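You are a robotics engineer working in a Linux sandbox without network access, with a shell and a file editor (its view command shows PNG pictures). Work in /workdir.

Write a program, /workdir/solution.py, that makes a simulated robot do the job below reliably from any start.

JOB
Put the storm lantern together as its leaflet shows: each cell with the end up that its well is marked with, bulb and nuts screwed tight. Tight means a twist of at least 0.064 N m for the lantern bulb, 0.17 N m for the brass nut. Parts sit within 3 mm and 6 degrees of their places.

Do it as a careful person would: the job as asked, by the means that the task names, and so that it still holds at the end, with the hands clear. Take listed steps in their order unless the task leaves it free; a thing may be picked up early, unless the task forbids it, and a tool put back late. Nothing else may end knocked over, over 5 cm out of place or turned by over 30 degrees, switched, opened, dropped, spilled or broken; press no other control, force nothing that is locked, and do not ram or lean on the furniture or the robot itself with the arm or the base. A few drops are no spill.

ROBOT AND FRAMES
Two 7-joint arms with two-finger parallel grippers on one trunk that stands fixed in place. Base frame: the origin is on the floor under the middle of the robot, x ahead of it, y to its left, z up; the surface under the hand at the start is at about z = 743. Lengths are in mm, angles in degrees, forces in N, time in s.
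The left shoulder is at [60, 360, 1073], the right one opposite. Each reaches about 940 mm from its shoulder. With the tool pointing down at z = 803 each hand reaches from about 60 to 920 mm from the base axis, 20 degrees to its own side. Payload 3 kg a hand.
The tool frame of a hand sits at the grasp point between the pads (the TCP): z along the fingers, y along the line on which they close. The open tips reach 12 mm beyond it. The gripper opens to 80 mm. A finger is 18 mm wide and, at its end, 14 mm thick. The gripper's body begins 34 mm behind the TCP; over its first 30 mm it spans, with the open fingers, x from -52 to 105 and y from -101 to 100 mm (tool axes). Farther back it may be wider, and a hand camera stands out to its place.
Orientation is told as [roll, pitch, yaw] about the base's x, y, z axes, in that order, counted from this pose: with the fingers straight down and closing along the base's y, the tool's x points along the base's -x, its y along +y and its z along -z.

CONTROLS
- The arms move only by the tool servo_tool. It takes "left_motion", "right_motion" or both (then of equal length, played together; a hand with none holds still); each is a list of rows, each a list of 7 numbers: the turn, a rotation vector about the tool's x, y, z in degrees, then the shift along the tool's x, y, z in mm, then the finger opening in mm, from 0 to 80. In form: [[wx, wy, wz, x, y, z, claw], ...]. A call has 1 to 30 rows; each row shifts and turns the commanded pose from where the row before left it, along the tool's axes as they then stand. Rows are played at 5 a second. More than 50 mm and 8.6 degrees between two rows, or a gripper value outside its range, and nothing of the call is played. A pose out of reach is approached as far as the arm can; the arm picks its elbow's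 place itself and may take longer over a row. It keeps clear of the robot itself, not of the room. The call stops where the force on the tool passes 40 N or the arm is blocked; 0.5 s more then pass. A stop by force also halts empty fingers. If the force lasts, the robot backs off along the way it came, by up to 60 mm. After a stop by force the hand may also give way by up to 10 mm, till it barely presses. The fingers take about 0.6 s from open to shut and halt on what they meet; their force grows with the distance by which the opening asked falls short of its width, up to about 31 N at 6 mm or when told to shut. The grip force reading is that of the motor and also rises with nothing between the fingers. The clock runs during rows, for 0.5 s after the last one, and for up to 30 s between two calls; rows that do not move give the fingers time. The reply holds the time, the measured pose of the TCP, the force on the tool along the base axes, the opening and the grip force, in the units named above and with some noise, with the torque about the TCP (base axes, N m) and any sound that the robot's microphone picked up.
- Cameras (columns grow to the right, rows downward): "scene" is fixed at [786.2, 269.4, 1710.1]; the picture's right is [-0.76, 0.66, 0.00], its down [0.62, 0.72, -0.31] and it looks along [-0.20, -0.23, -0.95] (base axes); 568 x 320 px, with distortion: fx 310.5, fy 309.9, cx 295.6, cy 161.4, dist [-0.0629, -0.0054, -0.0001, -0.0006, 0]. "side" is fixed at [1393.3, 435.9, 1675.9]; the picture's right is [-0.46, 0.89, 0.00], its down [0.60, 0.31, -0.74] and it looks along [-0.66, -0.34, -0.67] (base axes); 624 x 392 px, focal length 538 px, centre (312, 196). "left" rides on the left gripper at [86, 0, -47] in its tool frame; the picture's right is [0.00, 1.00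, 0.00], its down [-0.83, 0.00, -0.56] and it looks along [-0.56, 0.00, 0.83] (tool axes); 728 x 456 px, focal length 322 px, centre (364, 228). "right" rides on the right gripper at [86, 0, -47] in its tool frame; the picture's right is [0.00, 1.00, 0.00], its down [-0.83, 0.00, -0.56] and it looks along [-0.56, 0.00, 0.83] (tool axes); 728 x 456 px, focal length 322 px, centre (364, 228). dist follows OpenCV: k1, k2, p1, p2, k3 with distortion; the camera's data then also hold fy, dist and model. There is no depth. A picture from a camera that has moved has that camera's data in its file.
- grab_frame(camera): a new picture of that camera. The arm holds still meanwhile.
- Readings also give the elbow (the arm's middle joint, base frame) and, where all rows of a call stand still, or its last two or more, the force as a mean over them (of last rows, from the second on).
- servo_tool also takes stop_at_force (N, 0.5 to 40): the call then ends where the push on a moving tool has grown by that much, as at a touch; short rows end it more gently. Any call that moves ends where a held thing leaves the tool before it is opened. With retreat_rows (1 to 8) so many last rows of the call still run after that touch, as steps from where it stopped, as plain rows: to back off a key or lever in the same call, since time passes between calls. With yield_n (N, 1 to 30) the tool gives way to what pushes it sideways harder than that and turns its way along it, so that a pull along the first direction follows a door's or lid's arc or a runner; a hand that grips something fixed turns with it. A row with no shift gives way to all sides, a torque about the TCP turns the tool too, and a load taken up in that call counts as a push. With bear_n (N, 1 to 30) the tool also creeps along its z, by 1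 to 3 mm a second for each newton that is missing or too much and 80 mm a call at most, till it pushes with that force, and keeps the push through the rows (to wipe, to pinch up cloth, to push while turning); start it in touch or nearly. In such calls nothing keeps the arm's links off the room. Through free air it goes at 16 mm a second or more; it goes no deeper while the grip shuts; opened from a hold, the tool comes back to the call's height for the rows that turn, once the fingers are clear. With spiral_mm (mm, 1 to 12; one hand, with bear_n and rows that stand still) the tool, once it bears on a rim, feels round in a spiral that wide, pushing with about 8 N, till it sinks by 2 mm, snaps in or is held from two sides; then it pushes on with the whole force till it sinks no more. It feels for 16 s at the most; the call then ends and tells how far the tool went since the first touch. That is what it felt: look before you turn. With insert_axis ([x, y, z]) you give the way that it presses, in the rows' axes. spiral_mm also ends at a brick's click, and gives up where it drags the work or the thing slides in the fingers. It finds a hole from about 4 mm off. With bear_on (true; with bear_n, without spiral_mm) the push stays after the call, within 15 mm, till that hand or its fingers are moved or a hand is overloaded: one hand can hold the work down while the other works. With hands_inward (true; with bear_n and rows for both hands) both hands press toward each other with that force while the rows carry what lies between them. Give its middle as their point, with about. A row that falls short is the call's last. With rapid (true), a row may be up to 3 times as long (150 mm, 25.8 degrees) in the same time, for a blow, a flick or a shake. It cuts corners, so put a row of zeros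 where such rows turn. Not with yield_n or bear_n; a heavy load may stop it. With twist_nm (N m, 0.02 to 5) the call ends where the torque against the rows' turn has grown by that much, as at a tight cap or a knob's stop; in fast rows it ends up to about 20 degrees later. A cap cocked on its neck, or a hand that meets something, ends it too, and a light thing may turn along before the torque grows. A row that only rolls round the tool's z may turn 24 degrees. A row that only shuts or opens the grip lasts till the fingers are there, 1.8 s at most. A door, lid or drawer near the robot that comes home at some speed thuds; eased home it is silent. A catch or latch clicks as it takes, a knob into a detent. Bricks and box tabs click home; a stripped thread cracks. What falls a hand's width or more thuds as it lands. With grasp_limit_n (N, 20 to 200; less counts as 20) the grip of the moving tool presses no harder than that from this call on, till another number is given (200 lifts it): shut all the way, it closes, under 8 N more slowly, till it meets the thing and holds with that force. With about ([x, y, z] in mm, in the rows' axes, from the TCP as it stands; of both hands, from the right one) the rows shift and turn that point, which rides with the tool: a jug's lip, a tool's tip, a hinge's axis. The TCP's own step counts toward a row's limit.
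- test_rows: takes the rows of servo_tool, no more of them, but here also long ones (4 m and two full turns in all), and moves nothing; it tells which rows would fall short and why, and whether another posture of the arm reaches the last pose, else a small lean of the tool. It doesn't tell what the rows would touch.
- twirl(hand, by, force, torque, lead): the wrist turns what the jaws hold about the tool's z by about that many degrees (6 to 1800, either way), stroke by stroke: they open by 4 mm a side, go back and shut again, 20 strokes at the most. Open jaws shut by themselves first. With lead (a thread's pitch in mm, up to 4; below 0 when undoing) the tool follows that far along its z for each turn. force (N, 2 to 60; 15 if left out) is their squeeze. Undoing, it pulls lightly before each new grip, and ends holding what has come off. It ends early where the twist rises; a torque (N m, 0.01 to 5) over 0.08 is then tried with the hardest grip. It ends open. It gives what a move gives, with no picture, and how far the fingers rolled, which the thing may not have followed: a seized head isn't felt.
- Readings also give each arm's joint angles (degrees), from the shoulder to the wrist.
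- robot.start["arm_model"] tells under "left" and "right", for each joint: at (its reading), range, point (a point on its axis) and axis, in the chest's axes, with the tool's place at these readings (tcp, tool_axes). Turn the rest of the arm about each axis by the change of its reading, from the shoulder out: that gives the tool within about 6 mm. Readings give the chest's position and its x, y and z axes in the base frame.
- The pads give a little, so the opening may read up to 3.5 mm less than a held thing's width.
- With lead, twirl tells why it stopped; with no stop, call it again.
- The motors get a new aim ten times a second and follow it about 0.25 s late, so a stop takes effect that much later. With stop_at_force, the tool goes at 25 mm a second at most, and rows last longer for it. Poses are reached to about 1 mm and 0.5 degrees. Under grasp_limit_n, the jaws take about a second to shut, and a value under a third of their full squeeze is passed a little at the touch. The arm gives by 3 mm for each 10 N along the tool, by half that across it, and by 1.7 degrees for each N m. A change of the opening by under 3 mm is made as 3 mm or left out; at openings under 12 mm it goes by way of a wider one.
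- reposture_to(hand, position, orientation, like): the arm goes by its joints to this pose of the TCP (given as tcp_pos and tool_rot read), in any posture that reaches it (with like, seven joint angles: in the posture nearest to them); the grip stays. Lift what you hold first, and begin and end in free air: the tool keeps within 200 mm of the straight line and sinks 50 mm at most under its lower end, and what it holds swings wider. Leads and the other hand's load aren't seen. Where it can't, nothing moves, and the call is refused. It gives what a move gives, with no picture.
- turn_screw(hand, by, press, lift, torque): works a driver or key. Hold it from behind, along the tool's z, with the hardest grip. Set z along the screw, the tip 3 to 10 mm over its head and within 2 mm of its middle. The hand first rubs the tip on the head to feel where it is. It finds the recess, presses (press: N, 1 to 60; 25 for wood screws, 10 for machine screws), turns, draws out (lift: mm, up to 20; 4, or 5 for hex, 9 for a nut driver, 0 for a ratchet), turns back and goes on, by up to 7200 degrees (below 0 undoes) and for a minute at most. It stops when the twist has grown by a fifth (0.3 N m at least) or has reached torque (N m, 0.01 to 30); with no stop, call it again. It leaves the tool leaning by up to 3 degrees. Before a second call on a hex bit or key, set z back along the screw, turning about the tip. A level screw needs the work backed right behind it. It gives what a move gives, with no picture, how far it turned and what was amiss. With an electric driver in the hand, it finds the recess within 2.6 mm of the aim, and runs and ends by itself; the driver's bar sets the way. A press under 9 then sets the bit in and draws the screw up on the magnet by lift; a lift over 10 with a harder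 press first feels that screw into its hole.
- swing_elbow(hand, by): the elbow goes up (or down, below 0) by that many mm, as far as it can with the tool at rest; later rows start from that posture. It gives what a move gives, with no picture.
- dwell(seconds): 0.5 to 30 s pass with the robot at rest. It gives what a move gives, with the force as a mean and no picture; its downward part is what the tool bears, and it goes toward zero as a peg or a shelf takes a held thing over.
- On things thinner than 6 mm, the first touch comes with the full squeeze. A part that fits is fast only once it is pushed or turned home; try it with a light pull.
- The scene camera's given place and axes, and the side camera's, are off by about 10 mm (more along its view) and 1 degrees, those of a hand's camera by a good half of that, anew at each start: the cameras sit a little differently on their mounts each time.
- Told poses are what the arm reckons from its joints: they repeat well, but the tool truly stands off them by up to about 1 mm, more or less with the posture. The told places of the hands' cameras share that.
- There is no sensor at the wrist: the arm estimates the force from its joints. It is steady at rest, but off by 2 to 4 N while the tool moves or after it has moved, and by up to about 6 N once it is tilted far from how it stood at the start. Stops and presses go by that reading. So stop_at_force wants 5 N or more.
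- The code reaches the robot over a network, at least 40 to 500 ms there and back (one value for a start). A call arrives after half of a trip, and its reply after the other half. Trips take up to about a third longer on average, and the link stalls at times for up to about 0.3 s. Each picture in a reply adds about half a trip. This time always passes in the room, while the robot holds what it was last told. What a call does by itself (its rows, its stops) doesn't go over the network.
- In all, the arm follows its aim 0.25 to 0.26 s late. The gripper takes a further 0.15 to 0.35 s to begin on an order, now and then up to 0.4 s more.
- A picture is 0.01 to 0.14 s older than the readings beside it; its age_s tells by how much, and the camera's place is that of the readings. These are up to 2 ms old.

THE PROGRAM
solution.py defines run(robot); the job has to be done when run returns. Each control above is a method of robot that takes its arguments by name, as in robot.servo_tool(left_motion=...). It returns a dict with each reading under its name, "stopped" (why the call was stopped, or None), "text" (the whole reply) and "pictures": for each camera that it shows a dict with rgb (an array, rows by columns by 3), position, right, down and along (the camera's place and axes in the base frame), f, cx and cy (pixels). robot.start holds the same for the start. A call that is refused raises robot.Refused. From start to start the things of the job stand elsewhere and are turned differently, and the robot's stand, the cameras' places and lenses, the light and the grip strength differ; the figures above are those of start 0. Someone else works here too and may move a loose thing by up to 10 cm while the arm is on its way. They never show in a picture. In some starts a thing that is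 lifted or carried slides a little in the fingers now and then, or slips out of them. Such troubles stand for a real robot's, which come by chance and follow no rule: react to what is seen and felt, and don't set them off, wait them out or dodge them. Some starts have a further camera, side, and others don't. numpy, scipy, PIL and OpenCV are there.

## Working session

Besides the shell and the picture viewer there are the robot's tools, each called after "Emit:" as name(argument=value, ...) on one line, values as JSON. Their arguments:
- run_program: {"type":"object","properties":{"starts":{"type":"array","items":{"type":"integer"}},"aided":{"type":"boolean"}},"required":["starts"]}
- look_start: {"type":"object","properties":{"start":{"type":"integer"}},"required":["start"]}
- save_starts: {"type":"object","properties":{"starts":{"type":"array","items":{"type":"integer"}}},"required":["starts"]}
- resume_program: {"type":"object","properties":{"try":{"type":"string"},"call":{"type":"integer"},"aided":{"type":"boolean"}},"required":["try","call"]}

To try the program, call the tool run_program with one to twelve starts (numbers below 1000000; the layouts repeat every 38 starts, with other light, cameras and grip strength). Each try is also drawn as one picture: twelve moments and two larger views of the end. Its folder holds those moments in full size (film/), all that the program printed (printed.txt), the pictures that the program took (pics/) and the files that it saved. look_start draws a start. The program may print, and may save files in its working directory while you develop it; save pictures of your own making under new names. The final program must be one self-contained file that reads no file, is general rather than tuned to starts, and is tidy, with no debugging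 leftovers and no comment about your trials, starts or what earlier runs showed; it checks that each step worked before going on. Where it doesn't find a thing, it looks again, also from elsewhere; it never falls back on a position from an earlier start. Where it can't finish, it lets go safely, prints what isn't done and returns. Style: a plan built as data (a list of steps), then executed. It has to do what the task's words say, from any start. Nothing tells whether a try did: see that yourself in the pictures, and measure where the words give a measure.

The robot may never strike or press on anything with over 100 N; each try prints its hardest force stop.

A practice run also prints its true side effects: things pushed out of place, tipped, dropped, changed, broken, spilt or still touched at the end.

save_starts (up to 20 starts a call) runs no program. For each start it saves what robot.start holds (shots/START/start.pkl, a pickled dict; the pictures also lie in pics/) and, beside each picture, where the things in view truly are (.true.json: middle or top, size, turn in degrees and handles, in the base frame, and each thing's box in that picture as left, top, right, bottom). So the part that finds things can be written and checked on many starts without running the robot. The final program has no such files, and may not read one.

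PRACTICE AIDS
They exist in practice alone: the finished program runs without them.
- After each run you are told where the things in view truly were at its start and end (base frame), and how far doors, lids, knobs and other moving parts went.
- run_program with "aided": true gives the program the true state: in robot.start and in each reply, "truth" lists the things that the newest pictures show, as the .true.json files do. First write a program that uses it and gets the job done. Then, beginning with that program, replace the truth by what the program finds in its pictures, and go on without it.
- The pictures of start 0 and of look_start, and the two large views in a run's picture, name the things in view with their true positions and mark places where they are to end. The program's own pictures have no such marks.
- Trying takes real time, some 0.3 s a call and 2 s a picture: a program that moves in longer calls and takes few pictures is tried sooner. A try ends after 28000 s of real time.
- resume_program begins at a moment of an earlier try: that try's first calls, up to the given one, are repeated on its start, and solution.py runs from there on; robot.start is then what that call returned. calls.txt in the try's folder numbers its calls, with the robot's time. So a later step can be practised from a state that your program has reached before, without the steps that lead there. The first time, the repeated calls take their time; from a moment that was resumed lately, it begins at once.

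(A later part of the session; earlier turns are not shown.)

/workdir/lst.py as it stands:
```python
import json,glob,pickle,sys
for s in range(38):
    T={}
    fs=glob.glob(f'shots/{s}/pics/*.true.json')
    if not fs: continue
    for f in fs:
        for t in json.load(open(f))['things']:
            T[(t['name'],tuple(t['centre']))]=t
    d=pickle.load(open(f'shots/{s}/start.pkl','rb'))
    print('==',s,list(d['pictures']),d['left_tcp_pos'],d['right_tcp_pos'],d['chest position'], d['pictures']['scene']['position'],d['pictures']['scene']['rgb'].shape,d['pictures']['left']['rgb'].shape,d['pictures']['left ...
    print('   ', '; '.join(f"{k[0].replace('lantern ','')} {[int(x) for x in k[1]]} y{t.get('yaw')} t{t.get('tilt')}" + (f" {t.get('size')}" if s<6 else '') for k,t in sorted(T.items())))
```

```bash
cd /workdir; python3 lst.py | tail -n +31 | sed 's/; spinner crank[^;]*//; s/salad[^;]*;//g'
```

```text
== 15 ['scene', 'right', 'left', 'side'] [553.6, 309.6, 1073.8] [555.5, -254.1, 1103.1] [-0.1, -0.1, 1072.8] [ 643.1  259.3 1739.3] (320, 568, 3) (456, 728, 3) 322.3
    battery lid [742, -23, 765] y180.0 t0; brass nut [445, 182, 751] y97.0 t0; brass nut [568, 212, 751] y155.0 t0; base [577, -18, 829] y-112.0 t0; bulb [245, 17, 758] y-91.0 t90; cell [690, 71, 774] y128.0 t0; cell [777, 202, 774] y-177.0 t0; cell [787, 144, 774] y91.0 t0; cell [828, 62, 774] y-10.0 t0; globe [424, -82, 781] y140.0 t0; hood [367, 61, 770] y149.0 t0; reflector cone [622, 147, 751] y-111.0 t0;  storm leaflet [574, -290, 873] y175.0 t0
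== 16 ['scene', 'right', 'left', 'side'] [539.5, 264.4, 1030.4] [604.6, -171.6, 1057.3] [0.1, 0.2, 1072.9] [ 879.1  245.9 1723.9] (320, 568, 3) (456, 728, 3) 322.3
    battery lid [770, -112, 765] y-94.0 t0; brass nut [453, 38, 751] y63.0 t0; brass nut [570, 105, 751] y-157.0 t0; base [604, -49, 829] y117.0 t0; bulb [470, 113, 758] y-159.0 t90; cell [649, 223, 773] y-84.0 t10; cell [671, 78, 774] y104.0 t0; cell [754, 96, 774] y112.0 t0; cell [790, 8, 774] y-132.0 t0; globe [367, 121, 781] y-177.0 t0; hood [411, -81, 770] y-80.0 t0; reflector cone [817, 182, 751] y71.0 t0; storm leaflet [603, -338, 873] y177.0 t0
== 17 ['scene', 'right', 'left', 'side'] [609.4, 280.4, 1043.7] [625.5, -299.3, 1055.5] [0.1, 0.0, 1073.1] [ 581.1  144.7 1747.3] (320, 568, 3) (456, 728, 3) 322.3
    battery lid [765, -163, 765] y173.0 t0; brass nut [523, 142, 751] y173.0 t0; brass nut [571, 9, 751] y-143.0 t0; base [585, -164, 829] y-22.0 t0; bulb [503, 62, 758] y31.0 t90; cell [644, 0, 774] y14.0 t0; cell [740, 155, 774] y116.0 t0; cell [816, 41, 774] y171.0 t0; cell [823, -26, 774] y-150.0 t0; globe [341, 77, 781] y155.0 t0; hood [393, -69, 770] y-136.0 t0; reflector cone [712, 87, 751] y112.0 t0;  storm leaflet [561, -361, 873] y177.0 t0
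== 18 ['scene', 'right', 'left', 'side'] [447.9, 265.0, 1046.3] [551.8, -212.1, 1089.3] [-0.0, 0.1, 1073.0] [ 673.7  235.4 1745.2] (320, 568, 3) (456, 728, 3) 322.3
    battery lid [709, -59, 765] y-17.0 t0; brass nut [387, 177, 751] y100.0 t0; brass nut [550, 215, 751] y-20.0 t0; base [515, -31, 829] y101.0 t0; bulb [333, -20, 758] y-141.0 t90; cell [628, 250, 774] y-166.0 t0; cell [650, 119, 774] y-51.0 t0; cell [751, 53, 774] y-58.0 t0; cell [833, 77, 774] y112.0 t0; globe [260, 197, 781] y86.0 t0; hood [338, 87, 770] y176.0 t0; lid [830, -470, 1093] y80.0 t0; reflector cone [514, 136, 751] y-83.0 t0;  storm leaflet [426, -287, 873] y177.0 t0
== 19 ['scene', 'right', 'left', 'side'] [634.6, 209.0, 1045.3] [575.0, -371.2, 1016.6] [0.0, 0.0, 1073.1] [ 616.3   99.3 1755.9] (320, 568, 3) (456, 728, 3) 322.3
    battery lid [792, -123, 765] y180.0 t0; brass nut [336, 49, 751] y115.0 t0; brass nut [438, 109, 751] y-116.0 t0; base [590, -167, 829] y93.0 t0; bulb [601, 10, 758] y22.0 t90; cell [685, 71, 774] y87.0 t0; cell [709, -212, 774] y149.0 t0; cell [810, 58, 774] y-173.0 t0; cell [844, -18, 774] y32.0 t0; globe [501, 20, 781] y120.0 t0; hood [348, -79, 770] y147.0 t0; reflector cone [734, -2, 751] y57.0 t0;  spinner basket [750, -780, 967] yNone tNone; storm leaflet [656, -434, 873] y-178.0 t0
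== 20 ['scene', 'right', 'left', 'side'] [506.5, 312.5, 1000.3] [636.3, -241.5, 1070.8] [-0.1, -0.0, 1073.0] [ 589.4  293.5 1753.4] (320, 568, 3) (456, 728, 3) 322.3
    battery lid [801, 77, 765] y3.0 t0; brass nut [555, 61, 751] y163.0 t0; brass nut [606, 263, 751] y-100.0 t0; base [620, -68, 829] y-23.0 t0; bulb [477, 121, 758] y-59.0 t90; cell [606, 122, 774] y13.0 t0; cell [662, 211, 774] y-171.0 t0; cell [746, 169, 774] y173.0 t0; cell [840, 262, 774] y77.0 t0; globe [407, 209, 781] y28.0 t0; hood [437, -47, 770] y-76.0 t0; lid [980, -470, 1093] y80.0 t0; reflector cone [763, 243, 751] y86.0 t0; spinner lid [800, -630, 1073] y-90.0 t0; storm leaflet [626, -282, 873] y179.0 t0
== 21 ['scene', 'right', 'left', 'side'] [460.1, 228.4, 1010.3] [625.3, -252.8, 1064.1] [0.1, 0.0, 1073.0] [ 544.4  262.  1768.3] (320, 568, 3) (456, 728, 3) 322.3
    battery lid [792, -196, 765] y176.0 t0; brass nut [473, -216, 751] y166.0 t0; brass nut [485, 20, 751] y-179.0 t0; base [617, -53, 829] y46.0 t0; bulb [388, 104, 758] y59.0 t90; cell [430, 20, 774] y125.0 t0; cell [764, -6, 774] y147.0 t0; cell [778, 58, 774] y164.0 t0; cell [799, -99, 774] y-9.0 t0; globe [352, 23, 781] y173.0 t0; hood [369, -145, 770] y77.0 t0; reflector cone [624, 88, 751] y33.0 t0; storm leaflet [660, -409, 873] y177.0 t0
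== 22 ['scene', 'right', 'left', 'side'] [528.7, 133.0, 1037.4] [489.9, -266.3, 1048.1] [0.1, 0.2, 1073.1] [ 778.4   73.3 1746.1] (320, 568, 3) (456, 728, 3) 322.3
    battery lid [747, -192, 765] y77.0 t0; brass nut [491, 9, 751] y-147.0 t0; brass nut [556, 59, 751] y-1.0 t0; base [543, -173, 829] y143.0 t0; bulb [559, -18, 758] y-115.0 t90; cell [684, 110, 774] y170.0 t0; cell [708, -63, 774] y98.0 t0; cell [750, 53, 774] y145.0 t0; cell [821, 43, 774] y-24.0 t0; globe [413, 55, 781] y-106.0 t0; hood [357, -100, 770] y20.0 t0; reflector cone [684, 2, 751] y-173.0 t0; storm leaflet [602, -428, 873] y173.0 t0
== 23 ['scene', 'right', 'left', 'side'] [473.0, 268.3, 1078.9] [562.1, -125.6, 1023.3] [0.1, 0.0, 1073.2] [ 665.7  211.2 1774.7] (320, 568, 3) (456, 728, 3) 322.3
    battery lid [831, -23, 765] y-167.0 t0; brass nut [390, 95, 751] y-99.0 t0; brass nut [442, 162, 751] y145.0 t0; base [655, -59, 829] y80.0 t0; bulb [569, 192, 758] y67.0 t90; cell [520, 123, 774] y166.0 t0; cell [695, 67, 774] y-107.0 t0; cell [778, 77, 774] y-176.0 t0; cell [895, 143, 774] y-41.0 t0; globe [535, -100, 781] y-28.0 t0; hood [495, 20, 770] y5.0 t0; reflector cone [740, 142, 751] y-115.0 t0; storm leaflet [747, -304, 873] y-174.0 t0
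== 24 ['scene', 'right', 'left', 'side'] [467.7, 210.7, 1050.5] [562.5, -256.8, 1036.1] [-0.1, -0.0, 1073.1] [ 675.   271.4 1763.8] (320, 568, 3) (456, 728, 3) 322.3
    battery lid [670, 1, 765] y-85.0 t0; brass nut [462, 119, 751] y-104.0 t0; brass nut [538, 252, 751] y52.0 t0; base [501, -54, 829] y-9.0 t0; bulb [535, 52, 758] y162.0 t90; cell [547, 184, 774] y62.0 t0; cell [683, 128, 774] y-80.0 t0; cell [744, 261, 774] y-114.0 t0; cell [808, 101, 774] y-141.0 t0; globe [389, 188, 781] y-62.0 t0; hood [297, 27, 770] y111.0 t0; lid [830, -470, 1093] y80.0 t0; reflector cone [580, 123, 751] y0.0 t0;  storm leaflet [422, -272, 873] y170.0 t0
== 25 ['scene', 'right', 'left', 'side'] [504.7, 155.2, 1071.5] [475.2, -368.8, 1022.1] [0.0, 0.2, 1073.0] [ 597.1  259.4 2080.7] (320, 568, 3) (456, 728, 3) 322.3
    battery lid [775, -229, 765] y10.0 t0; brass nut [568, 123, 749] y-83.0 t13; brass nut [589, -20, 751] y7.0 t0; base [556, -149, 829] y86.0 t0; bulb [402, -170, 758] y83.0 t90; cell [531, 53, 774] y22.0 t0; cell [736, -129, 774] y171.0 t0; cell [827, 107, 774] y-4.0 t0; cell [834, -43, 774] y116.0 t0; globe [505, -21, 781] y107.0 t0; hood [358, 8, 770] y-26.0 t0; reflector cone [715, -12, 751] y-16.0 t0; storm leaflet [683, -438, 873] y-179.0 t0
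== 26 ['scene', 'right', 'left', 'side'] [488.2, 226.2, 1004.6] [565.5, -270.1, 1051.8] [-0.1, -0.0, 1073.0] [ 594.9  190.2 1759.5] (320, 568, 3) (456, 728, 3) 322.3
    battery lid [738, -116, 765] y53.0 t0; brass nut [311, 204, 751] y162.0 t0; brass nut [553, 159, 751] y-127.0 t0; base [565, 21, 829] y103.0 t0; bulb [432, 78, 758] y163.0 t90; cell [674, 154, 774] y-155.0 t0; cell [726, 3, 774] y179.0 t0; cell [772, 161, 774] y160.0 t0; cell [790, 35, 774] y24.0 t0; globe [308, 137, 781] y174.0 t0; hood [296, -23, 770] y-55.0 t0; reflector cone [450, -69, 751] y-170.0 t0;  spinner lid [700, -680, 1073] y-90.0 t0; storm leaflet [481, -344, 873] y-179.0 t0
== 27 ['scene', 'right', 'left', 'side'] [587.8, 273.9, 1017.5] [543.9, -209.8, 1031.9] [0.1, -0.1, 1073.1] [ 296.8  146.2 1741.8] (320, 568, 3) (456, 728, 3) 322.3
    battery lid [734, -24, 765] y89.0 t0; brass nut [417, 222, 748] y23.0 t0; brass nut [494, 59, 751] y40.0 t0; base [502, -105, 829] y20.0 t0; bulb [414, 147, 758] y-156.0 t90; cell [680, 92, 774] y-157.0 t0; cell [782, 103, 774] y138.0 t0; cell [817, 195, 774] y-139.0 t0; cell [859, 26, 774] y68.0 t0; globe [269, 203, 781] y36.0 t0; hood [316, -86, 770] y136.0 t0; large tier [907, 147, 756] y180.0 t0; reflector cone [313, 61, 751] y179.0 t0; storm leaflet [504, -350, 873] y-174.0 t0
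== 28 ['scene', 'right', 'left', 'side'] [562.8, 193.3, 1011.2] [534.1, -257.4, 1026.5] [-0.2, 0.1, 1073.1] [ 899.2   90.3 1724.6] (320, 568, 3) (456, 728, 3) 322.3
    battery lid [779, -122, 765] y-89.0 t0; brass nut [551, -12, 751] y-60.0 t0; brass nut [582, 103, 751] y31.0 t0; base [618, -114, 829] y15.0 t0; bulb [615, 21, 758] y-174.0 t90; cell [715, -4, 774] y-148.0 t0; cell [758, 153, 774] y-63.0 t0; cell [824, 156, 774] y-153.0 t0; cell [854, -7, 774] y139.0 t0; globe [382, 15, 781] y-104.0 t0; hood [411, -148, 770] y71.0 t0; reflector cone [523, 118, 751] y-92.0 t0; storm leaflet [634, -413, 873] y-179.0 t0
== 29 ['scene', 'right', 'left', 'side'] [512.4, 130.5, 1039.8] [593.6, -326.9, 1038.4] [0.2, -0.0, 1073.0] [ 910.   101.2 1713.9] (320, 568, 3) (456, 728, 3) 322.3
    battery lid [654, -89, 765] y-93.0 t0; brass nut [430, 21, 751] y57.0 t0; brass nut [631, 28, 751] y-120.0 t0; base [488, -169, 829] y56.0 t0; bulb [516, 0, 758] y-161.0 t90; cell [405, 85, 774] y95.0 t0; cell [730, 56, 774] y-154.0 t0; cell [805, 57, 774] y-75.0 t0; cell [882, -22, 774] y-170.0 t0; globe [301, 57, 781] y-57.0 t0; hood [330, -100, 770] y-101.0 t0; lid [880, -570, 1093] y80.0 t0; reflector cone [673, 137, 751] y-21.0 t0;  storm leaflet [609, -410, 873] y179.0 t0
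== 30 ['scene', 'right', 'left', 'side'] [579.1, 252.4, 1063.7] [585.8, -294.9, 1017.0] [-0.2, 0.0, 1073.0] [ 697.8  254.3 1721.3] (320, 568, 3) (456, 728, 3) 322.3
    battery lid [712, -71, 765] y-178.0 t0; brass nut [445, 9, 751] y-27.0 t0; brass nut [528, 184, 751] y-40.0 t0; base [535, -119, 829] y46.0 t0; bulb [466, 91, 758] y-74.0 t90; cell [596, 158, 774] y-91.0 t0; cell [708, 54, 774] y-68.0 t0; cell [793, 200, 774] y172.0 t0; cell [796, 90, 774] y54.0 t0; globe [351, 161, 781] y169.0 t0; hood [319, -49, 770] y122.0 t0; lid [880, -520, 1093] y80.0 t0; reflector cone [564, 40, 751] y-92.0 t0;  storm leaflet [492, -345, 873] y-174.0 t0
== 31 ['scene', 'right', 'left', 'side'] [506.4, 197.6, 1042.6] [569.5, -310.9, 1084.5] [0.0, -0.1, 1072.9] [ 724.4  225.1 1784. ] (320, 568, 3) (456, 728, 3) 322.3
    battery lid [777, -21, 765] y-159.0 t0; brass nut [412, 25, 751] y65.0 t0; brass nut [594, 35, 751] y-138.0 t0; base [588, -117, 829] y17.0 t0; bulb [498, 87, 758] y22.0 t90; cell [569, 172, 773] y-9.0 t11; cell [701, 89, 774] y9.0 t0; cell [744, 159, 774] y116.0 t0; cell [780, -162, 774] y-57.0 t0; globe [323, 15, 781] y48.0 t0; hood [402, -113, 770] y12.0 t0; lid [930, -570, 1093] y80.0 t0; reflector cone [648, 155, 751] y-176.0 t0; storm leaflet [666, -407, 873] y-177.0 t0
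== 32 ['scene', 'right', 'left', 'side'] [610.6, 185.8, 1067.7] [413.1, -337.2, 1006.3] [-0.1, -0.0, 1072.8] [ 618.8   57.5 1737.3] (320, 568, 3) (456, 728, 3) 322.3
    battery lid [774, -243, 765] y60.0 t0; brass nut [551, 64, 751] y59.0 t0; brass nut [635, -6, 751] y168.0 t0; base [624, -201, 829] y-92.0 t0; bulb [480, -42, 758] y-62.0 t90; cell [581, -39, 774] y-70.0 t0; cell [741, 1, 774] y89.0 t0; cell [816, 28, 774] y-177.0 t0; cell [845, -121, 774] y177.0 t0; globe [365, 11, 781] y16.0 t0; hood [403, -199, 770] y-47.0 t0; reflector cone [736, -82, 751] y130.0 t0; storm leaflet [523, -473, 873] y175.0 t0
== 33 ['scene', 'right', 'left', 'side'] [514.4, 264.5, 1026.0] [632.3, -250.4, 1020.9] [0.2, -0.0, 1072.8] [ 486.7  128.4 1770.5] (320, 568, 3) (456, 728, 3) 322.3
    battery lid [773, -117, 765] y173.0 t0; brass nut [469, 88, 751] y-166.0 t0; brass nut [521, 62, 751] y-168.0 t0; base [564, -78, 829] y-18.0 t0; bulb [598, 37, 758] y-125.0 t90; cell [737, 111, 774] y63.0 t0; cell [741, -9, 774] y180.0 t0; cell [811, 148, 774] y-44.0 t0; cell [821, 9, 774] y100.0 t0; globe [365, 81, 781] y131.0 t0; hood [367, -67, 770] y143.0 t0; lid [930, -570, 1093] y80.0 t0; reflector cone [594, 108, 751] y175.0 t0;  storm leaflet [652, -396, 873] y-175.0 t0
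== 34 ['scene', 'right', 'left', 'side'] [533.3, 146.7, 1030.3] [510.3, -275.9, 1065.2] [-0.1, -0.0, 1072.9] [ 490.7  126.5 1715.5] (320, 568, 3) (456, 728, 3) 322.3
    auger cap [625, 313, 757] y-90.0 t0; battery lid [846, 36, 765] y-87.0 t0; brass nut [625, -373, 751] y-160.0 t0; brass nut [913, -213, 751] y118.0 t0; base [802, -140, 829] y6.0 t0; bulb [575, -115, 756] y-109.0 t98; cell [611, 79, 774] y171.0 t0; cell [654, 12, 774] y-52.0 t0; cell [703, 123, 774] y82.0 t0; cell [724, 56, 774] y-109.0 t0; globe [672, -94, 781] y-156.0 t0; hood [798, -388, 770] y6.0 t0; large tier [653, 207, 756] y-90.0 t0; reflector cone [590, -215, 751] y89.0 t0; small tier [757, 281, 756] y-90.0 t0; thumb nut [625, 383, 751] y-90.0 t0
== 35 ['scene', 'right', 'left', 'side'] [578.7, 282.9, 1044.8] [509.6, -194.4, 1100.0] [-0.0, 0.1, 1072.9] [ 357.4  143.  1745.3] (320, 568, 3) (456, 728, 3) 322.3
    battery lid [792, -23, 765] y180.0 t0; brass nut [364, 213, 751] y116.0 t0; brass nut [502, 100, 751] y138.0 t0; base [622, 24, 829] y-127.0 t0; bulb [463, 193, 758] y-45.0 t90; cell [690, 183, 774] y75.0 t0; cell [736, 73, 774] y1.0 t0; cell [760, 164, 774] y-86.0 t0; cell [807, -113, 774] y82.0 t0; globe [547, 175, 781] y-85.0 t0; hood [424, -42, 770] y-49.0 t0; reflector cone [402, 104, 751] y123.0 t0; storm leaflet [587, -324, 873] y-172.0 t0
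== 36 ['scene', 'right', 'left', 'side'] [659.2, 229.3, 1040.6] [523.2, -252.7, 1050.6] [0.0, 0.1, 1072.9] [ 864.9  -41.4 1672.9] (320, 568, 3) (456, 728, 3) 322.3
    battery lid [793, -77, 765] y-178.0 t0; brass nut [409, 41, 751] y-161.0 t0; brass nut [564, 39, 751] y76.0 t0; base [616, -91, 829] y-54.0 t0; bulb [489, 49, 758] y150.0 t90; cell [544, 158, 774] y-85.0 t0; cell [695, 114, 774] y93.0 t0; cell [825, 119, 774] y-33.0 t0; cell [843, 16, 774] y64.0 t0; globe [431, -146, 781] y175.0 t0; hood [382, -50, 770] y180.0 t0; large tier [957, 97, 756] y180.0 t0; reflector cone [639, 51, 751] y-143.0 t0; storm leaflet [577, -341, 873] y-176.0 t0
== 37 ['scene', 'right', 'left', 'side'] [487.2, 224.8, 1077.1] [470.5, -242.9, 1037.1] [0.1, 0.2, 1073.1] [ 618.5    7.1 1758.9] (320, 568, 3) (456, 728, 3) 322.3
    battery lid [761, -104, 765] y-120.0 t0; brass nut [500, 180, 751] y169.0 t0; brass nut [707, 116, 751] y-13.0 t0; base [556, -105, 829] y123.0 t0; bulb [518, 73, 758] y-141.0 t90; cell [423, 47, 774] y-79.0 t0; cell [598, 68, 774] y14.0 t0; cell [784, 183, 774] y-65.0 t0; cell [867, 26, 774] y-61.0 t0; globe [325, 124, 781] y19.0 t0; hood [296, -41, 770] y-78.0 t0; reflector cone [669, 40, 751] y12.0 t0; storm leaflet [505, -311, 873] y-180.0 t0
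```

```bash
cd /workdir; cat > mont.py <<'E'
import sys,cv2,numpy as np
def mont(files,out,cols,scale=1.0,labels=None):
    ims=[]
    for i,f in enumerate(files):
        im=cv2.imread(f) if isinstance(f,str) else f
        if im is None: im=np.zeros((100,100,3),np.uint8)
        if scale!=1: im=cv2.resize(im,None,fx=scale,fy=scale,interpolation=cv2.INTER_AREA if scale<1 else cv2.INTER_CUBIC)
        im=im.copy()
        l=labels[i] if labels else (f if isinstance(f,str) else str(i))
        cv2.putText(im,l[-28:],(3,12),0,0.4,(0,255,255),1)
        ims.append(im)
    h=max(i.shape[0] for i in ims);w=max(i.shape[1] for i in ims)
    rows=(len(ims)+cols-1)//cols
    M=np.zeros((rows*h,cols*w,3),np.uint8)
    for i,im in enumerate(ims):
        M[i//cols*h:i//cols*h+im.shape[0],i%cols*w:i%cols*w+im.shape[1]]=im
    cv2.imwrite(out,M)
if __name__=='__main__':
    mont(sys.argv[4:],sys.argv[1],int(sys.argv[2]),float(sys.argv[3]))
E
python3 mont.py /tmp/a.png 3 1 shots/{1,2,3,4,5,6,7,8,9,10,11,12}/pics/000_scene.png
```

```text
(no output)
```

View /tmp/a.png

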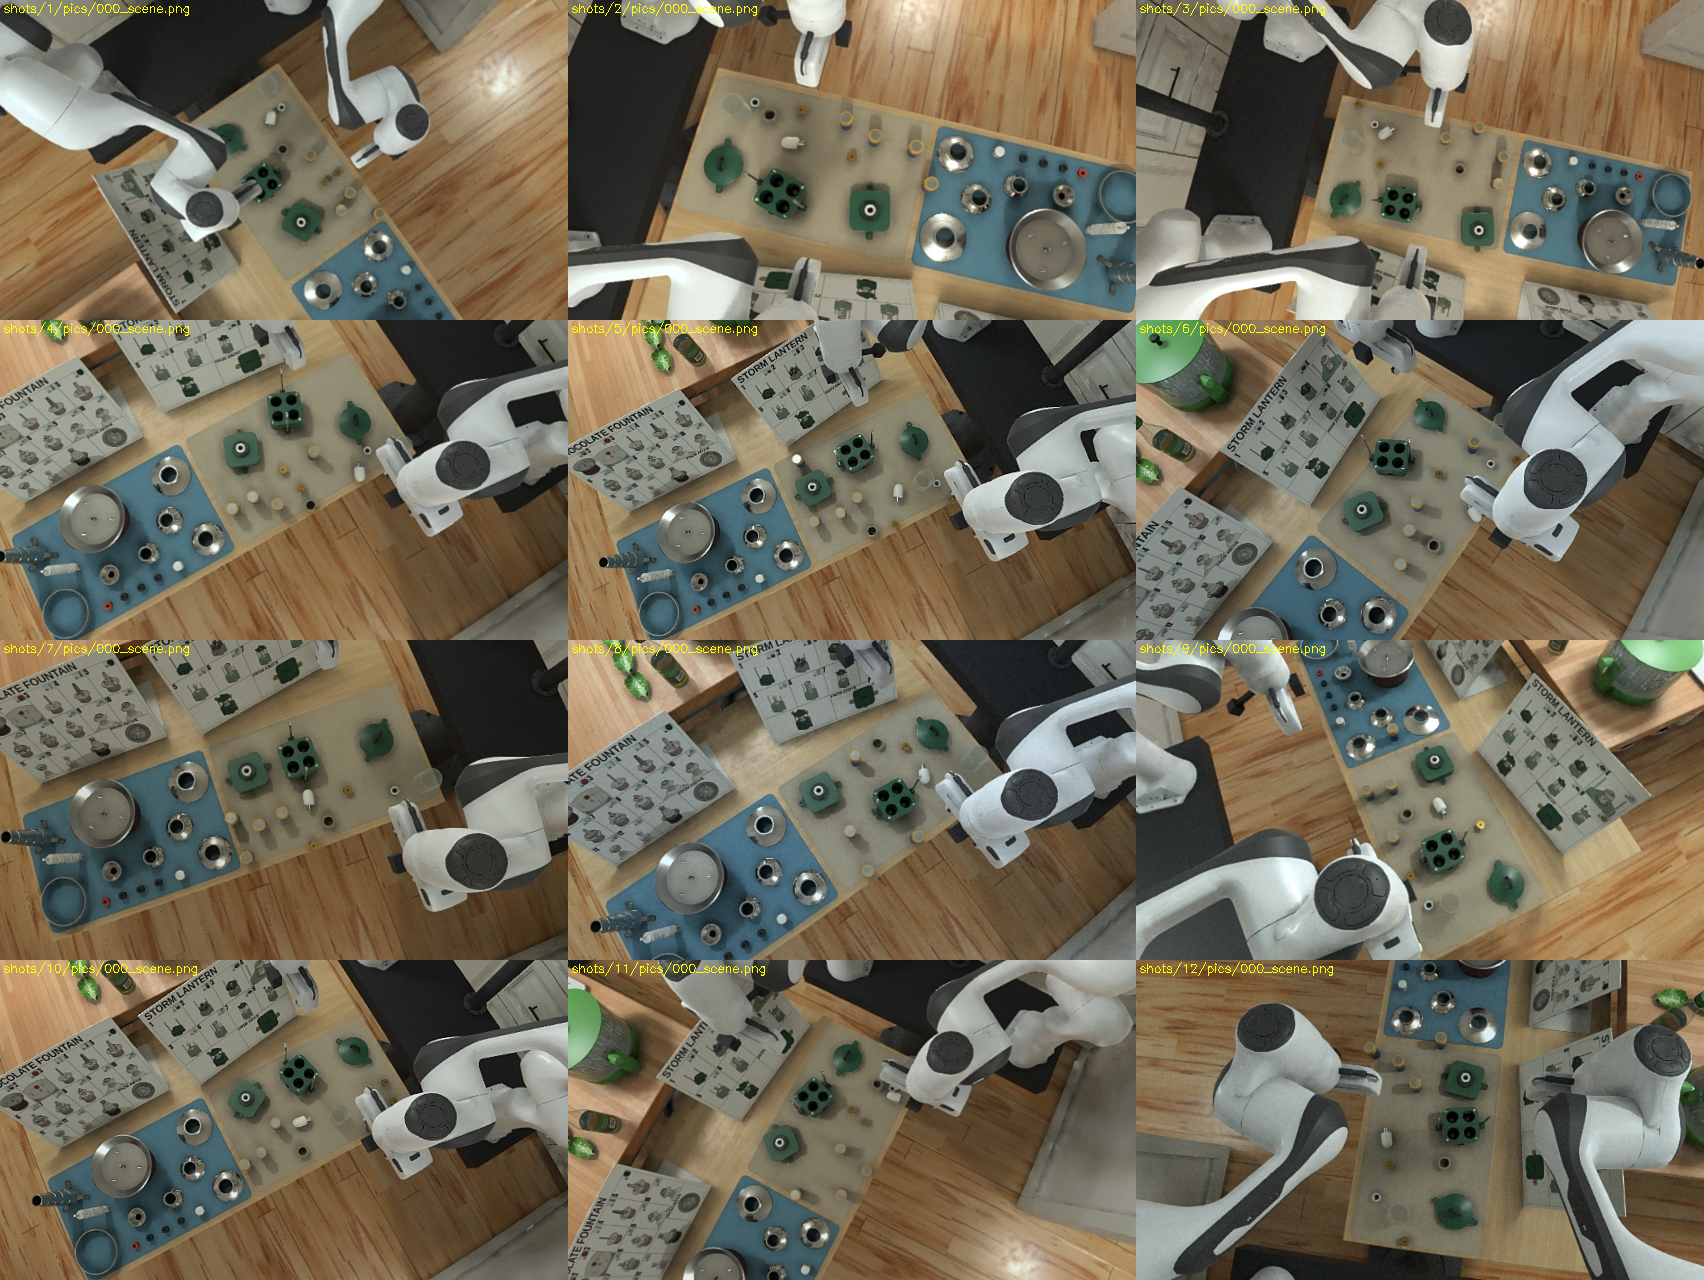

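```bash
mkdir -p /workdir/dev; cd /workdir; cat > dev/lib0.py <<'E'
import numpy as np, cv2, time, pickle
from scipy.spatial.transform import Rotation as Rot
R0=np.diag([-1.,1,-1])
def rpy(r): return Rot.from_euler('xyz',r,degrees=True).as_matrix()@R0
def down(yaw,pitch=0,roll=0): return rpy([roll,pitch,yaw])
CAM=np.array([86.,0,-47]); CAMR=np.array([[0,1,0],[-.8268,0,-.5626],[-.5626,0,.8268]]).T
class Bot:
    def __init__(s,robot):
        s.r=robot; s.last=robot.start; s.claw={'left':80,'right':80}; s.truth={}
    def pose(s,h): return np.array(s.last[h+'_tcp_pos'],float), rpy(s.last[h+'_tool_rot'])
    def rows(s,h,way,claw=None,step=45,turn=8):
        p,R=s.pose(h); rows=[]
        if claw is None: claw=s.claw[h]
        s.claw[h]=claw
        for q,Q in way:
            q=np.array(q,float)
            if Q is None: Q=R
            w=Rot.from_matrix(R.T@Q).as_rotvec(degrees=True)
            n=max(1,int(np.ceil(max(np.linalg.norm(q-p)/step,np.linalg.norm(w)/turn))))
            d=(q-p)/n; dR=Rot.from_rotvec(w/n,degrees=True).as_matrix()
            for i in range(n):
                rows.append([*map(float,w/n),*map(float,R.T@d),float(claw)]); R=R@dR
            p=q
        return rows
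    def play(s,h,rows,**k):
        for i in range(0,len(rows),30):
            t=time.time()
            s.last=s.r.servo_tool(**{h+'_motion':rows[i:i+30]},**k)
            l=s.last
            print(f"[{l['t']:.1f}] {h} n={len(rows[i:i+30])} {k} pos",l[h+'_tcp_pos'],'rot',l[h+'_tool_rot'],'F',l[h+'_contact_force'],'T',l[h+'_wrist_torque'],'w',l[h+'_grip_width'],l[h+'_finger_force'],'stop',l['stopped'],'pics',list(l.get('pictures',{})),'q',l[h+'_joint angles'],f'{time.time()-t:.1f}s')
            if l['stopped']: print(l['text']); break
        return s.last
    def go(s,h,p,R=None,claw=None,step=45,turn=8,**k):
        return s.play(h,s.rows(h,[(p,R)],claw,step,turn),**k)
    def grip(s,h,w,**k):
        s.claw[h]=w
        return s.play(h,[[0,0,0,0,0,0,w]],**k)
    def look(s,h):
        t=time.time()
        r=s.r.grab_frame(camera=h); print('grab',h,f'{time.time()-t:.1f}s',list(r)); return r
    def cam_at(s,h,pos,target,dn):
        z=np.array(target,float)-pos; z/=np.linalg.norm(z)
        y=np.array(dn,float); y-=z*(y@z); y/=np.linalg.norm(y); x=np.cross(y,z)
        R=np.c_[x,y,z]@CAMR.T
        R=Rot.from_matrix(R).as_matrix()
        return np.array(pos)-R@CAM,R
E
cat > dev/e1.py <<'E'
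def run(robot):
    b=Bot(robot)
    print(robot.start.get('truth'))
    c=np.array([525,-369,873.]); a=np.radians(170-90)
    n=np.array([np.cos(a)*.85,np.sin(a)*.85,.53]); u=np.array([np.sin(a),-np.cos(a),0])
    up=np.cross(u,n); up*=np.sign(up[2])
    h='right'
    for off,dv,d in [(0,0,270),(110,50,190),(-110,50,190),(-110,-50,190),(110,-50,190)]:
        t=c+u*off+up*dv
        nn=n*.9+np.array([0,0,.4]); nn/=np.linalg.norm(nn)
        p,R=b.cam_at(h,t+nn*d,t,[0,0,1])
        print('want',p)
        r=b.go(h,p,R)
        if off==0: print(r['text'])
        r=b.look(h)
        if off==0: print(r['text'])
E
cat dev/lib0.py dev/e1.py > solution.py; python3 -c "
import sys; sys.path.insert(0,'dev')
from lib0 import *
print(np.linalg.det(CAMR))
c=np.array([525,-369,873.]); a=np.radians(170-90)
n=np.array([np.cos(a)*.85,np.sin(a)*.85,.53]); u=np.array([np.sin(a),-np.cos(a),0])
nn=n*.9+np.array([0,0,.4]); nn/=np.linalg.norm(nn)
for dn in ([0,0,1],[0,0,-1]):
  p,R=Bot.cam_at(None,'r',c+nn*190,c,dn); print(p,R.round(2),Rot.from_matrix(R@R0).as_euler('xyz',degrees=True),(p-c)@n)
"
```

```text
1.000117
[ 530.88582873 -335.61980653  979.79720479] [[ 0.17  0.98 -0.02]
 [ 0.98 -0.17 -0.12]
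 [-0.12 -0.   -0.99]] [-2.54444375e-14 -6.86441177e+00 -1.00000000e+02] 85.41338477944927
[ 542.5741548  -269.33201541  921.082899  ] [[-0.04 -0.98 -0.17]
 [-0.25  0.17 -0.95]
 [ 0.97  0.   -0.25]] [6.36110936e-15 7.53314433e+01 8.00000000e+01] 111.50863179421248
```

Emit:
run_program(starts=[0], aided=true)

```text
start 0: the program ran to its end; ended at 12 s after 10 calls; force stops 0; side effects: none; picture: runs/003_start0/film.png
truly, at the start (base frame, mm): lantern base middle [562.0, -34.0, 829.0], turned -73.0 degrees; lantern cell middle [792.0, 155.0, 774.0], turned 101.0 degrees; lantern cell middle [731.0, 157.0, 774.0], turned 51.0 degrees; lantern cell middle [765.0, 93.0, 774.0], turned -156.0 degrees; lantern cell middle [745.0, -35.0, 774.0], turned 150.0 degrees; battery lid middle [733.0, -149.0, 765.0], turned -17.0 degrees; reflector cone middle [631.0, 104.0, 751.0], turned -74.0 degrees; lantern globe middle [339.0, 145.0, 781.0], turned 129.0 degrees; lantern hood middle [355.0, -87.0, 770.0], turned 63.0 degrees; lantern bulb middle [442.0, 67.0, 758.0], turned 10.0 degrees; brass nut middle [423.0, 129.0, 751.0], turned 75.0 degrees; brass nut middle [352.0, 65.0, 751.0], turned -94.0 degrees; storm lantern leaflet middle [525.0, -369.0, 873.0], turned 170.0 degrees; spinner crank middle [700.0, -564.0, 1028.0], turned to 0.0 degrees (shut 0.0, open 360.0)
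truly, at the end (base frame, mm): lantern base middle [562.0, -34.0, 829.0], turned -73.0 degrees; lantern cell middle [792.0, 155.0, 774.0], turned 101.0 degrees; lantern cell middle [731.0, 157.0, 774.0], turned 51.0 degrees; lantern cell middle [765.0, 93.0, 774.0], turned -156.0 degrees; lantern cell middle [745.0, -35.0, 774.0], turned 150.0 degrees; battery lid middle [733.0, -149.0, 765.0], turned -17.0 degrees; reflector cone middle [631.0, 104.0, 751.0], turned -74.0 degrees; lantern globe middle [339.0, 145.0, 781.0], turned 129.0 degrees; lantern hood middle [355.0, -87.0, 770.0], turned 63.0 degrees; lantern bulb middle [442.0, 67.0, 758.0], turned 10.0 degrees; brass nut middle [423.0, 129.0, 751.0], turned 75.0 degrees; brass nut middle [352.0, 65.0, 751.0], turned -94.0 degrees; storm lantern leaflet middle [525.0, -369.0, 873.0], turned 170.0 degrees; spinner crank middle [700.0, -564.0, 1028.0], turned to 0.0 degrees (shut 0.0, open 360.0); salad oil bottle middle [880.0, -570.0, 999.0], turned 80.0 degrees; lid middle [880.0, -570.0, 1093.0], turned 80.0 degrees
truly, parts that move: spinner crank turns from 0 (shut) to 360 (open) degrees: 0 at the start, 0 to 0 on the way, 0 at the end
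 'spinner crank', 'centre': [700.0, -564.0, 1028.0], 'handles': [[700.0, -556.0, 1035.0]], 'moves': 'turns', 'axis': [0.0, 1.0, 0.0], 'pivot': [700.0, -596.0, 985.0], 'now': 0.0, 'shut_open': [0.0, 360.0]}]
want [ 540.01761114 -283.83089496 1040.0841784 ]
[3.2] right n=13 {} pos [540.1, -283.9, 1040.8] rot [0.0, -7.0, -100.0] F [0.6, 1.5, 0.7] T [0.02, 0.28, 0.06] w 79.9 0.1 stop None pics [] q [7.5, -7.2, 3.5, 131.1, -7.1, 58.7, 114.8] 2.4s
t: 3.2
left_tcp_pos: [462.2, 266.9, 1044.7]
left_tool_rot: [0.0, 0.0, 0.0]
left_contact_force: [0.1, -0.2, 1.0]
left_wrist_torque: [0.02, 0.04, -0.04]
left_grip_width: 79.9
left_finger_force: 0.1
left_joint angles: [5.3, -21.9, 7.5, 145.5, 3.3, 56.2, 10.4]
left_elbow: [16.8, 353.0, 1396.9]
right_tcp_pos: [540.1, -283.9, 1040.8]
right_tool_rot: [0.0, -7.0, -100.0]
right_contact_force: [0.6, 1.5, 0.7]
right_wrist_torque: [0.02, 0.28, 0.06]
right_grip_width: 79.9
right_finger_force: 0.1
right_joint angles: [7.5, -7.2, 3.5, 131.1, -7.1, 58.7, 114.8]
right_elbow: [101.1, -350.2, 1396.9]
right joints allow a turn about the tool's z of: [0.0, -320.0]
chest position: [0.0, 0.2, 1073.1]
chest axes: [[1.0, 0.0, 0.0], [0.0, 1.0, -0.0001], [0.0, 0.0001, 1.0]]
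grab right 0.9s ['stopped', 'text', 'taken', 'truth', 'pictures']
taken
want [ 634.61300485 -380.81851153 1022.29720479]
[4.9] right n=4 {} pos [634.9, -381.0, 1022.6] rot [-0.1, -6.9, -99.9] F [0.5, 0.5, 0.9] T [-0.09, 0.27, -0.05] w 79.9 0.1 stop None pics [] q [1.7, 8.2, -2.1, 115.4, -7.6, 58.0, 103.7] 1.1s
grab right 0.8s ['stopped', 'text', 'taken', 'truth', 'pictures']
want [ 417.95529919 -342.61591245 1022.29720479]
[7.6] right n=5 {} pos [418.3, -341.3, 1021.6] rot [0.0, -6.7, -100.0] F [0.4, 0.0, 1.1] T [0.12, 0.01, -0.15] w 79.9 0.0 stop None pics [] q [4.2, -29.2, 1.4, 155.1, -7.0, 56.1, 109.5] 2.1s
grab right 0.8s ['stopped', 'text', 'taken', 'truth', 'pictures']
want [ 427.15865261 -290.42110154  937.29720479]
[9.2] right n=3 {} pos [426.9, -290.9, 936.5] rot [0.0, -6.8, -100.0] F [-0.3, -0.7, 0.4] T [0.0, 0.06, -0.08] w 79.9 0.1 stop None pics [] q [5.8, -15.8, 7.0, 157.8, -6.7, 40.7, 117.7] 1.2s
grab right 0.6s ['stopped', 'text', 'taken', 'truth', 'pictures']
want [ 643.81635827 -328.62370062  937.29720479]
[11.9] right n=5 {} pos [643.1, -329.5, 938.6] rot [0.2, -7.0, -100.1] F [0.0, 0.5, 1.1] T [0.02, 0.19, -0.13] w 79.9 0.1 stop None pics [] q [1.2, 16.3, 3.4, 117.5, -10.4, 48.4, 111.6] 2.0s
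grab right 0.6s ['stopped', 'text', 'taken', 'truth', 'pictures']
```

```bash
cd /workdir; ls -R runs/003_start0; cat runs/003_start0/calls.txt; python3 -c "
import cv2,glob
from mont import mont
fs=sorted(glob.glob('runs/003_start0/pics/*_right.png'))
print(fs)
ims=[cv2.rotate(cv2.imread(f),cv2.ROTATE_180) for f in fs[-5:]]
cv2.imwrite('/tmp/b.png',cv2.resize(ims[0],None,fx=2,fy=2,interpolation=cv2.INTER_CUBIC))
mont([ims[1],ims[2],ims[4],ims[3]],'/tmp/a.png',2,1.3)
"
```

```text
runs/003_start0:
calls.txt
film
film.png
pics
printed.txt
solution.py

runs/003_start0/film:
00_0s.png
01_0s.png
02_5s.png
03_5s.png
04_5s.png
05_5s.png
06_12s.png
07_12s.png
08_12s.png
09_12s.png
10_12s.png
11_12s.png

runs/003_start0/pics:
000_left.json
000_left.png
000_right.json
000_right.png
000_scene.json
000_scene.png
000_side.json
000_side.png
002_right.json
002_right.png
004_right.json
004_right.png
007_right.json
007_right.png
009_right.json
009_right.png
012_right.json
012_right.png
1 3.2 s servo_tool
2 3.4 s grab_frame
3 4.9 s servo_tool
4 5.1 s grab_frame
5 7.6 s servo_tool
6 7.7 s grab_frame
7 9.2 s servo_tool
8 9.4 s grab_frame
9 11.9 s servo_tool
10 12.0 s grab_frame
['runs/003_start0/pics/000_right.png', 'runs/003_start0/pics/002_right.png', 'runs/003_start0/pics/004_right.png', 'runs/003_start0/pics/007_right.png', 'runs/003_start0/pics/009_right.png', 'runs/003_start0/pics/012_right.png']
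```

View /tmp/b.png

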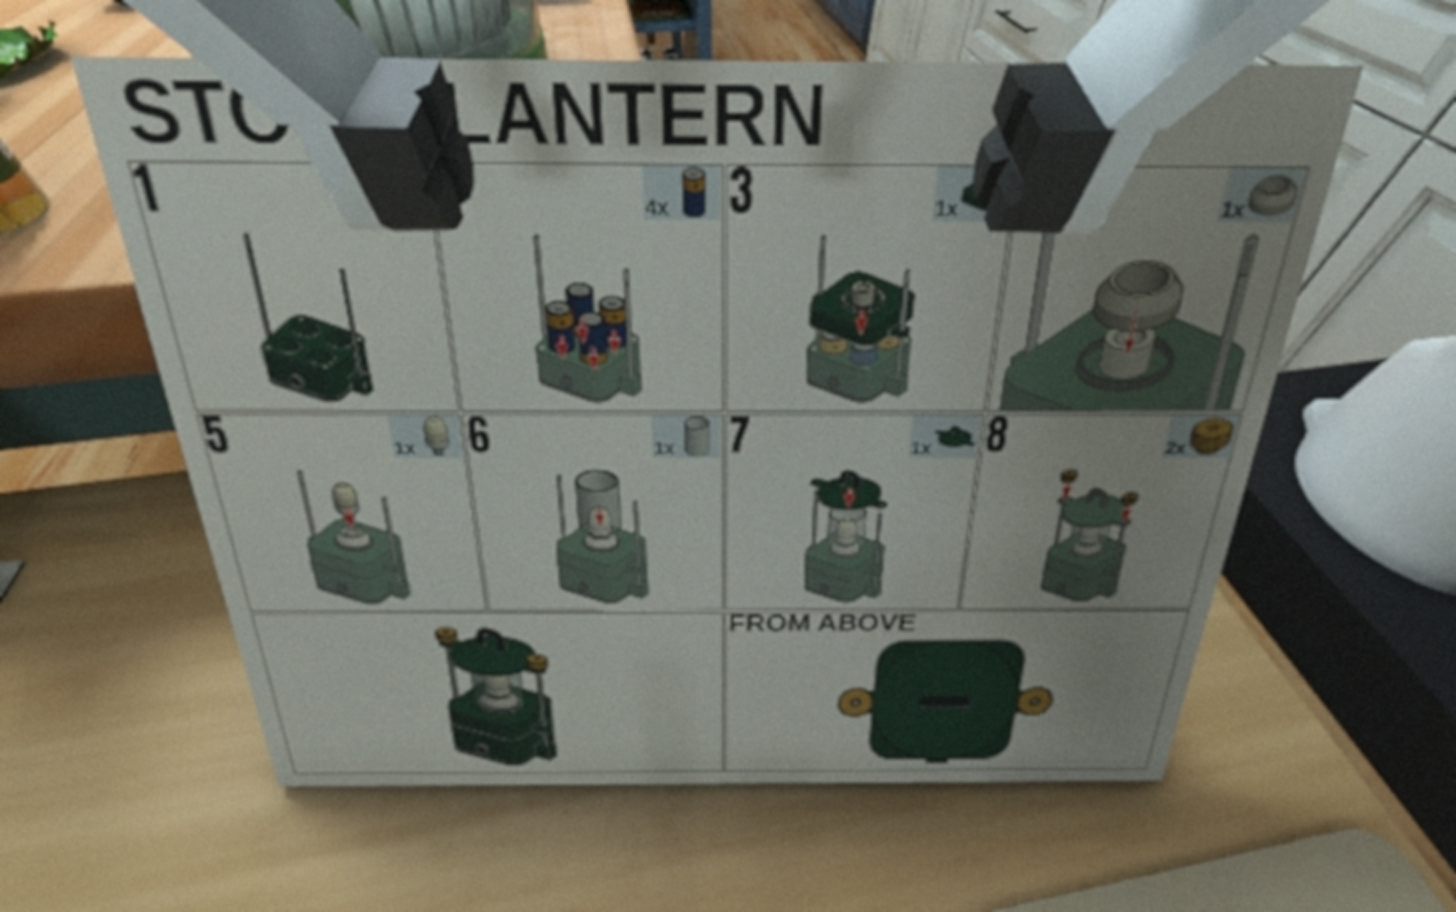

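View /tmp/a.png

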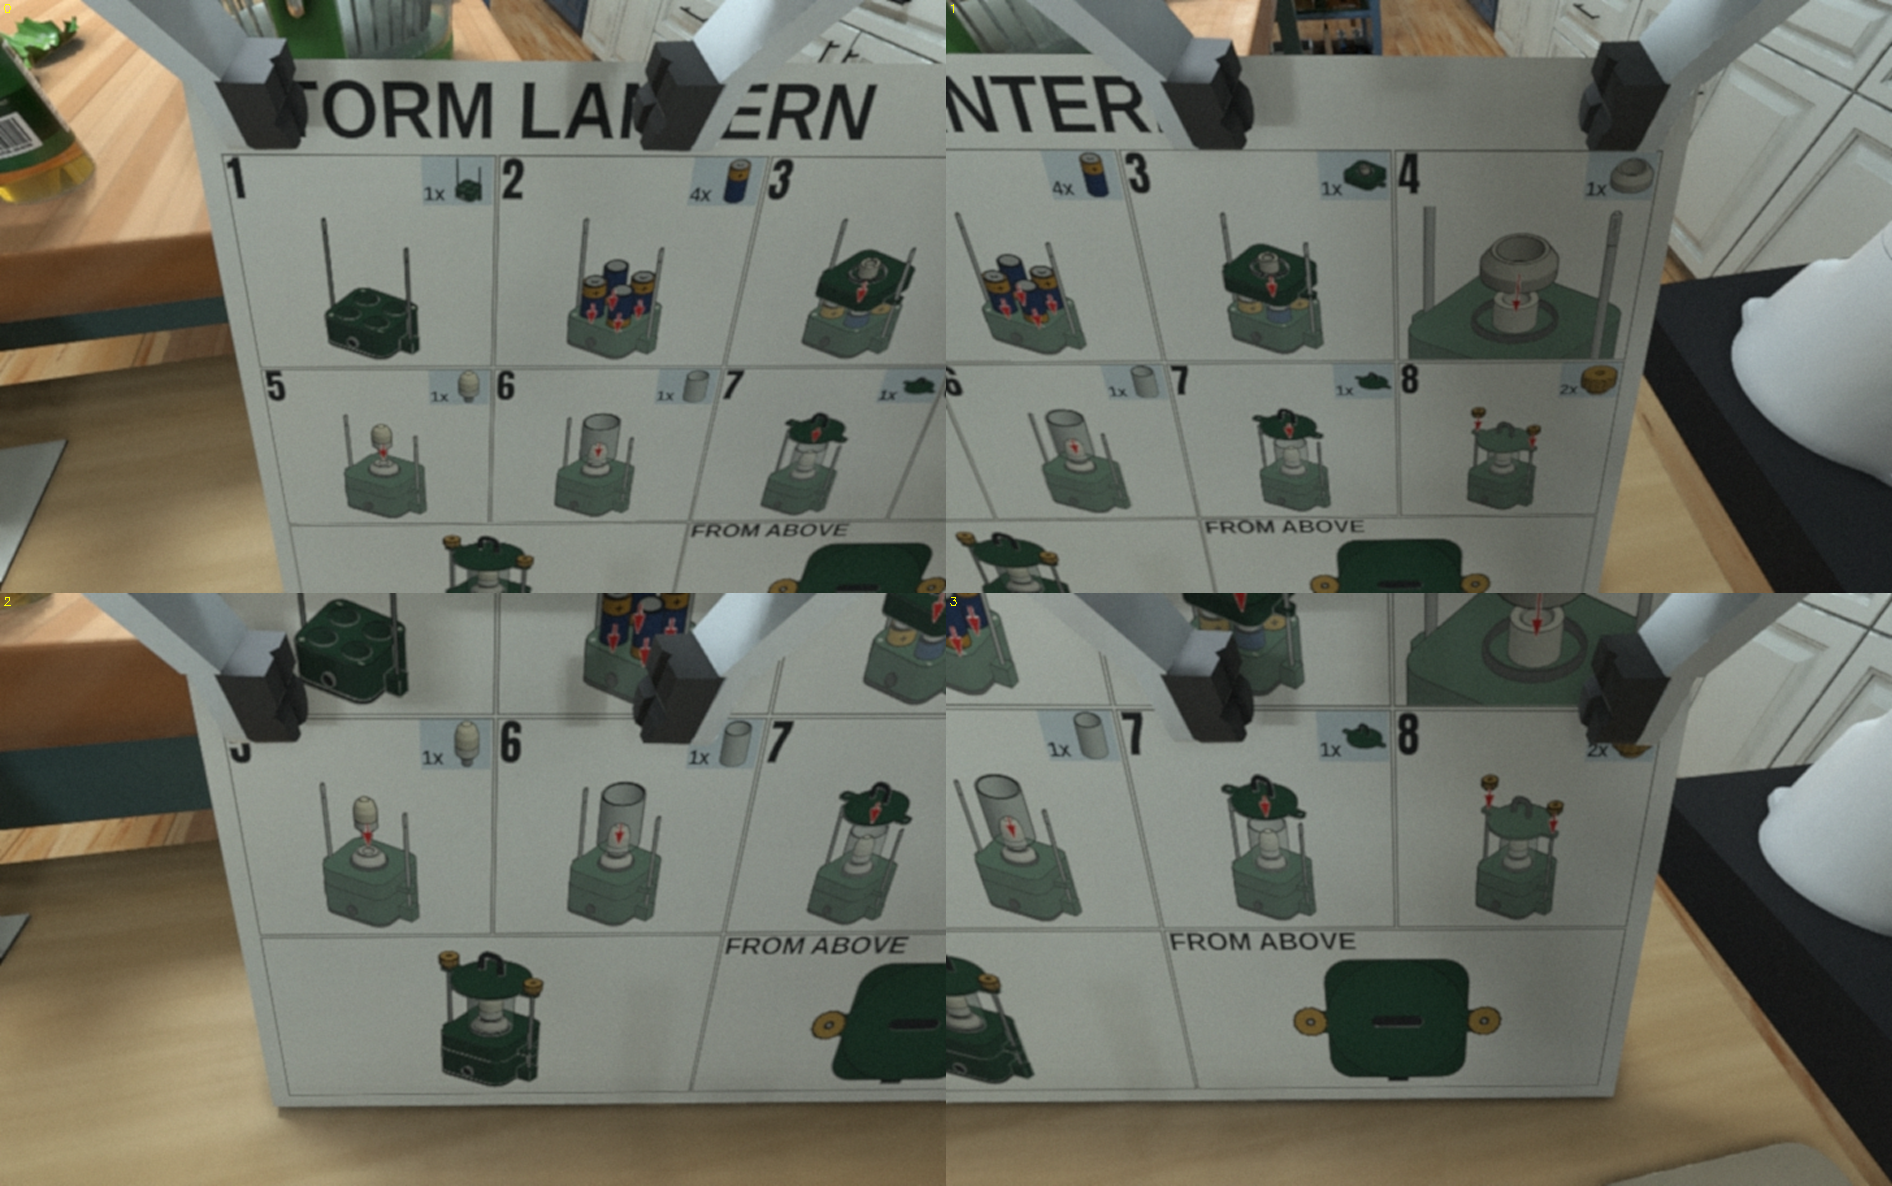

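```bash
cd /workdir; cat > dev/e2.py <<'E'
def run(robot):
    b=Bot(robot)
    def view(h,t,d,el,az):
        t=np.array(t,float); e=np.radians(el); a=np.radians(az)
        f=np.array([np.cos(a),np.sin(a),0])
        z=f*np.cos(e)+np.array([0,0,-np.sin(e)])
        dn=f*np.sin(e)+np.array([0,0,np.cos(e)])
        p,R=b.cam_at(h,t-z*d,t,dn)
        p0,_=b.pose(h)
        top=980
        if np.linalg.norm(p0[:2]-p[:2])>30:
            b.play(h,b.rows(h,[([p0[0],p0[1],max(top,p0[2])],None),([p[0],p[1],max(top,p[2])],R),(p,R)]))
        else: b.go(h,p,R)
        b.go(h,p,R)
        b.look(h)
    h='right'
    view(h,[562,-34,800],240,90,0)
    view(h,[562,-34,830],220,60,0)
    view(h,[562,-34,830],220,45,17+90)
    view(h,[733,-149,770],140,90,0)
    view(h,[733,-149,770],140,60,73)
    view(h,[733,-149,770],150,30,73)
    view(h,[355,-87,770],150,90,0)
    view(h,[355,-87,770],150,55,-27)
    view(h,[355,-87,770],150,30,-27+0)
    b.go(h,[450,-200,1100],down(0))
    h='left'
    view(h,[631,104,750],125,90,0)
    view(h,[631,104,750],125,50,-30)
    view(h,[442,67,758],130,90,0)
    view(h,[442,67,758],130,50,-80)
    view(h,[423,129,750],120,90,0)
    view(h,[423,129,750],120,45,-80)
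    view(h,[339,145,780],160,90,0)
    view(h,[339,145,780],160,45,-80)
    view(h,[765,120,800],130,90,0)
    view(h,[765,120,780],150,45,-60)
    view(h,[562,-34,800],200,35,17-90)
    view(h,[562,-34,880],150,35,17-90-40)
E
cat dev/lib0.py dev/e2.py > solution.py
```

```text
(no output)
```

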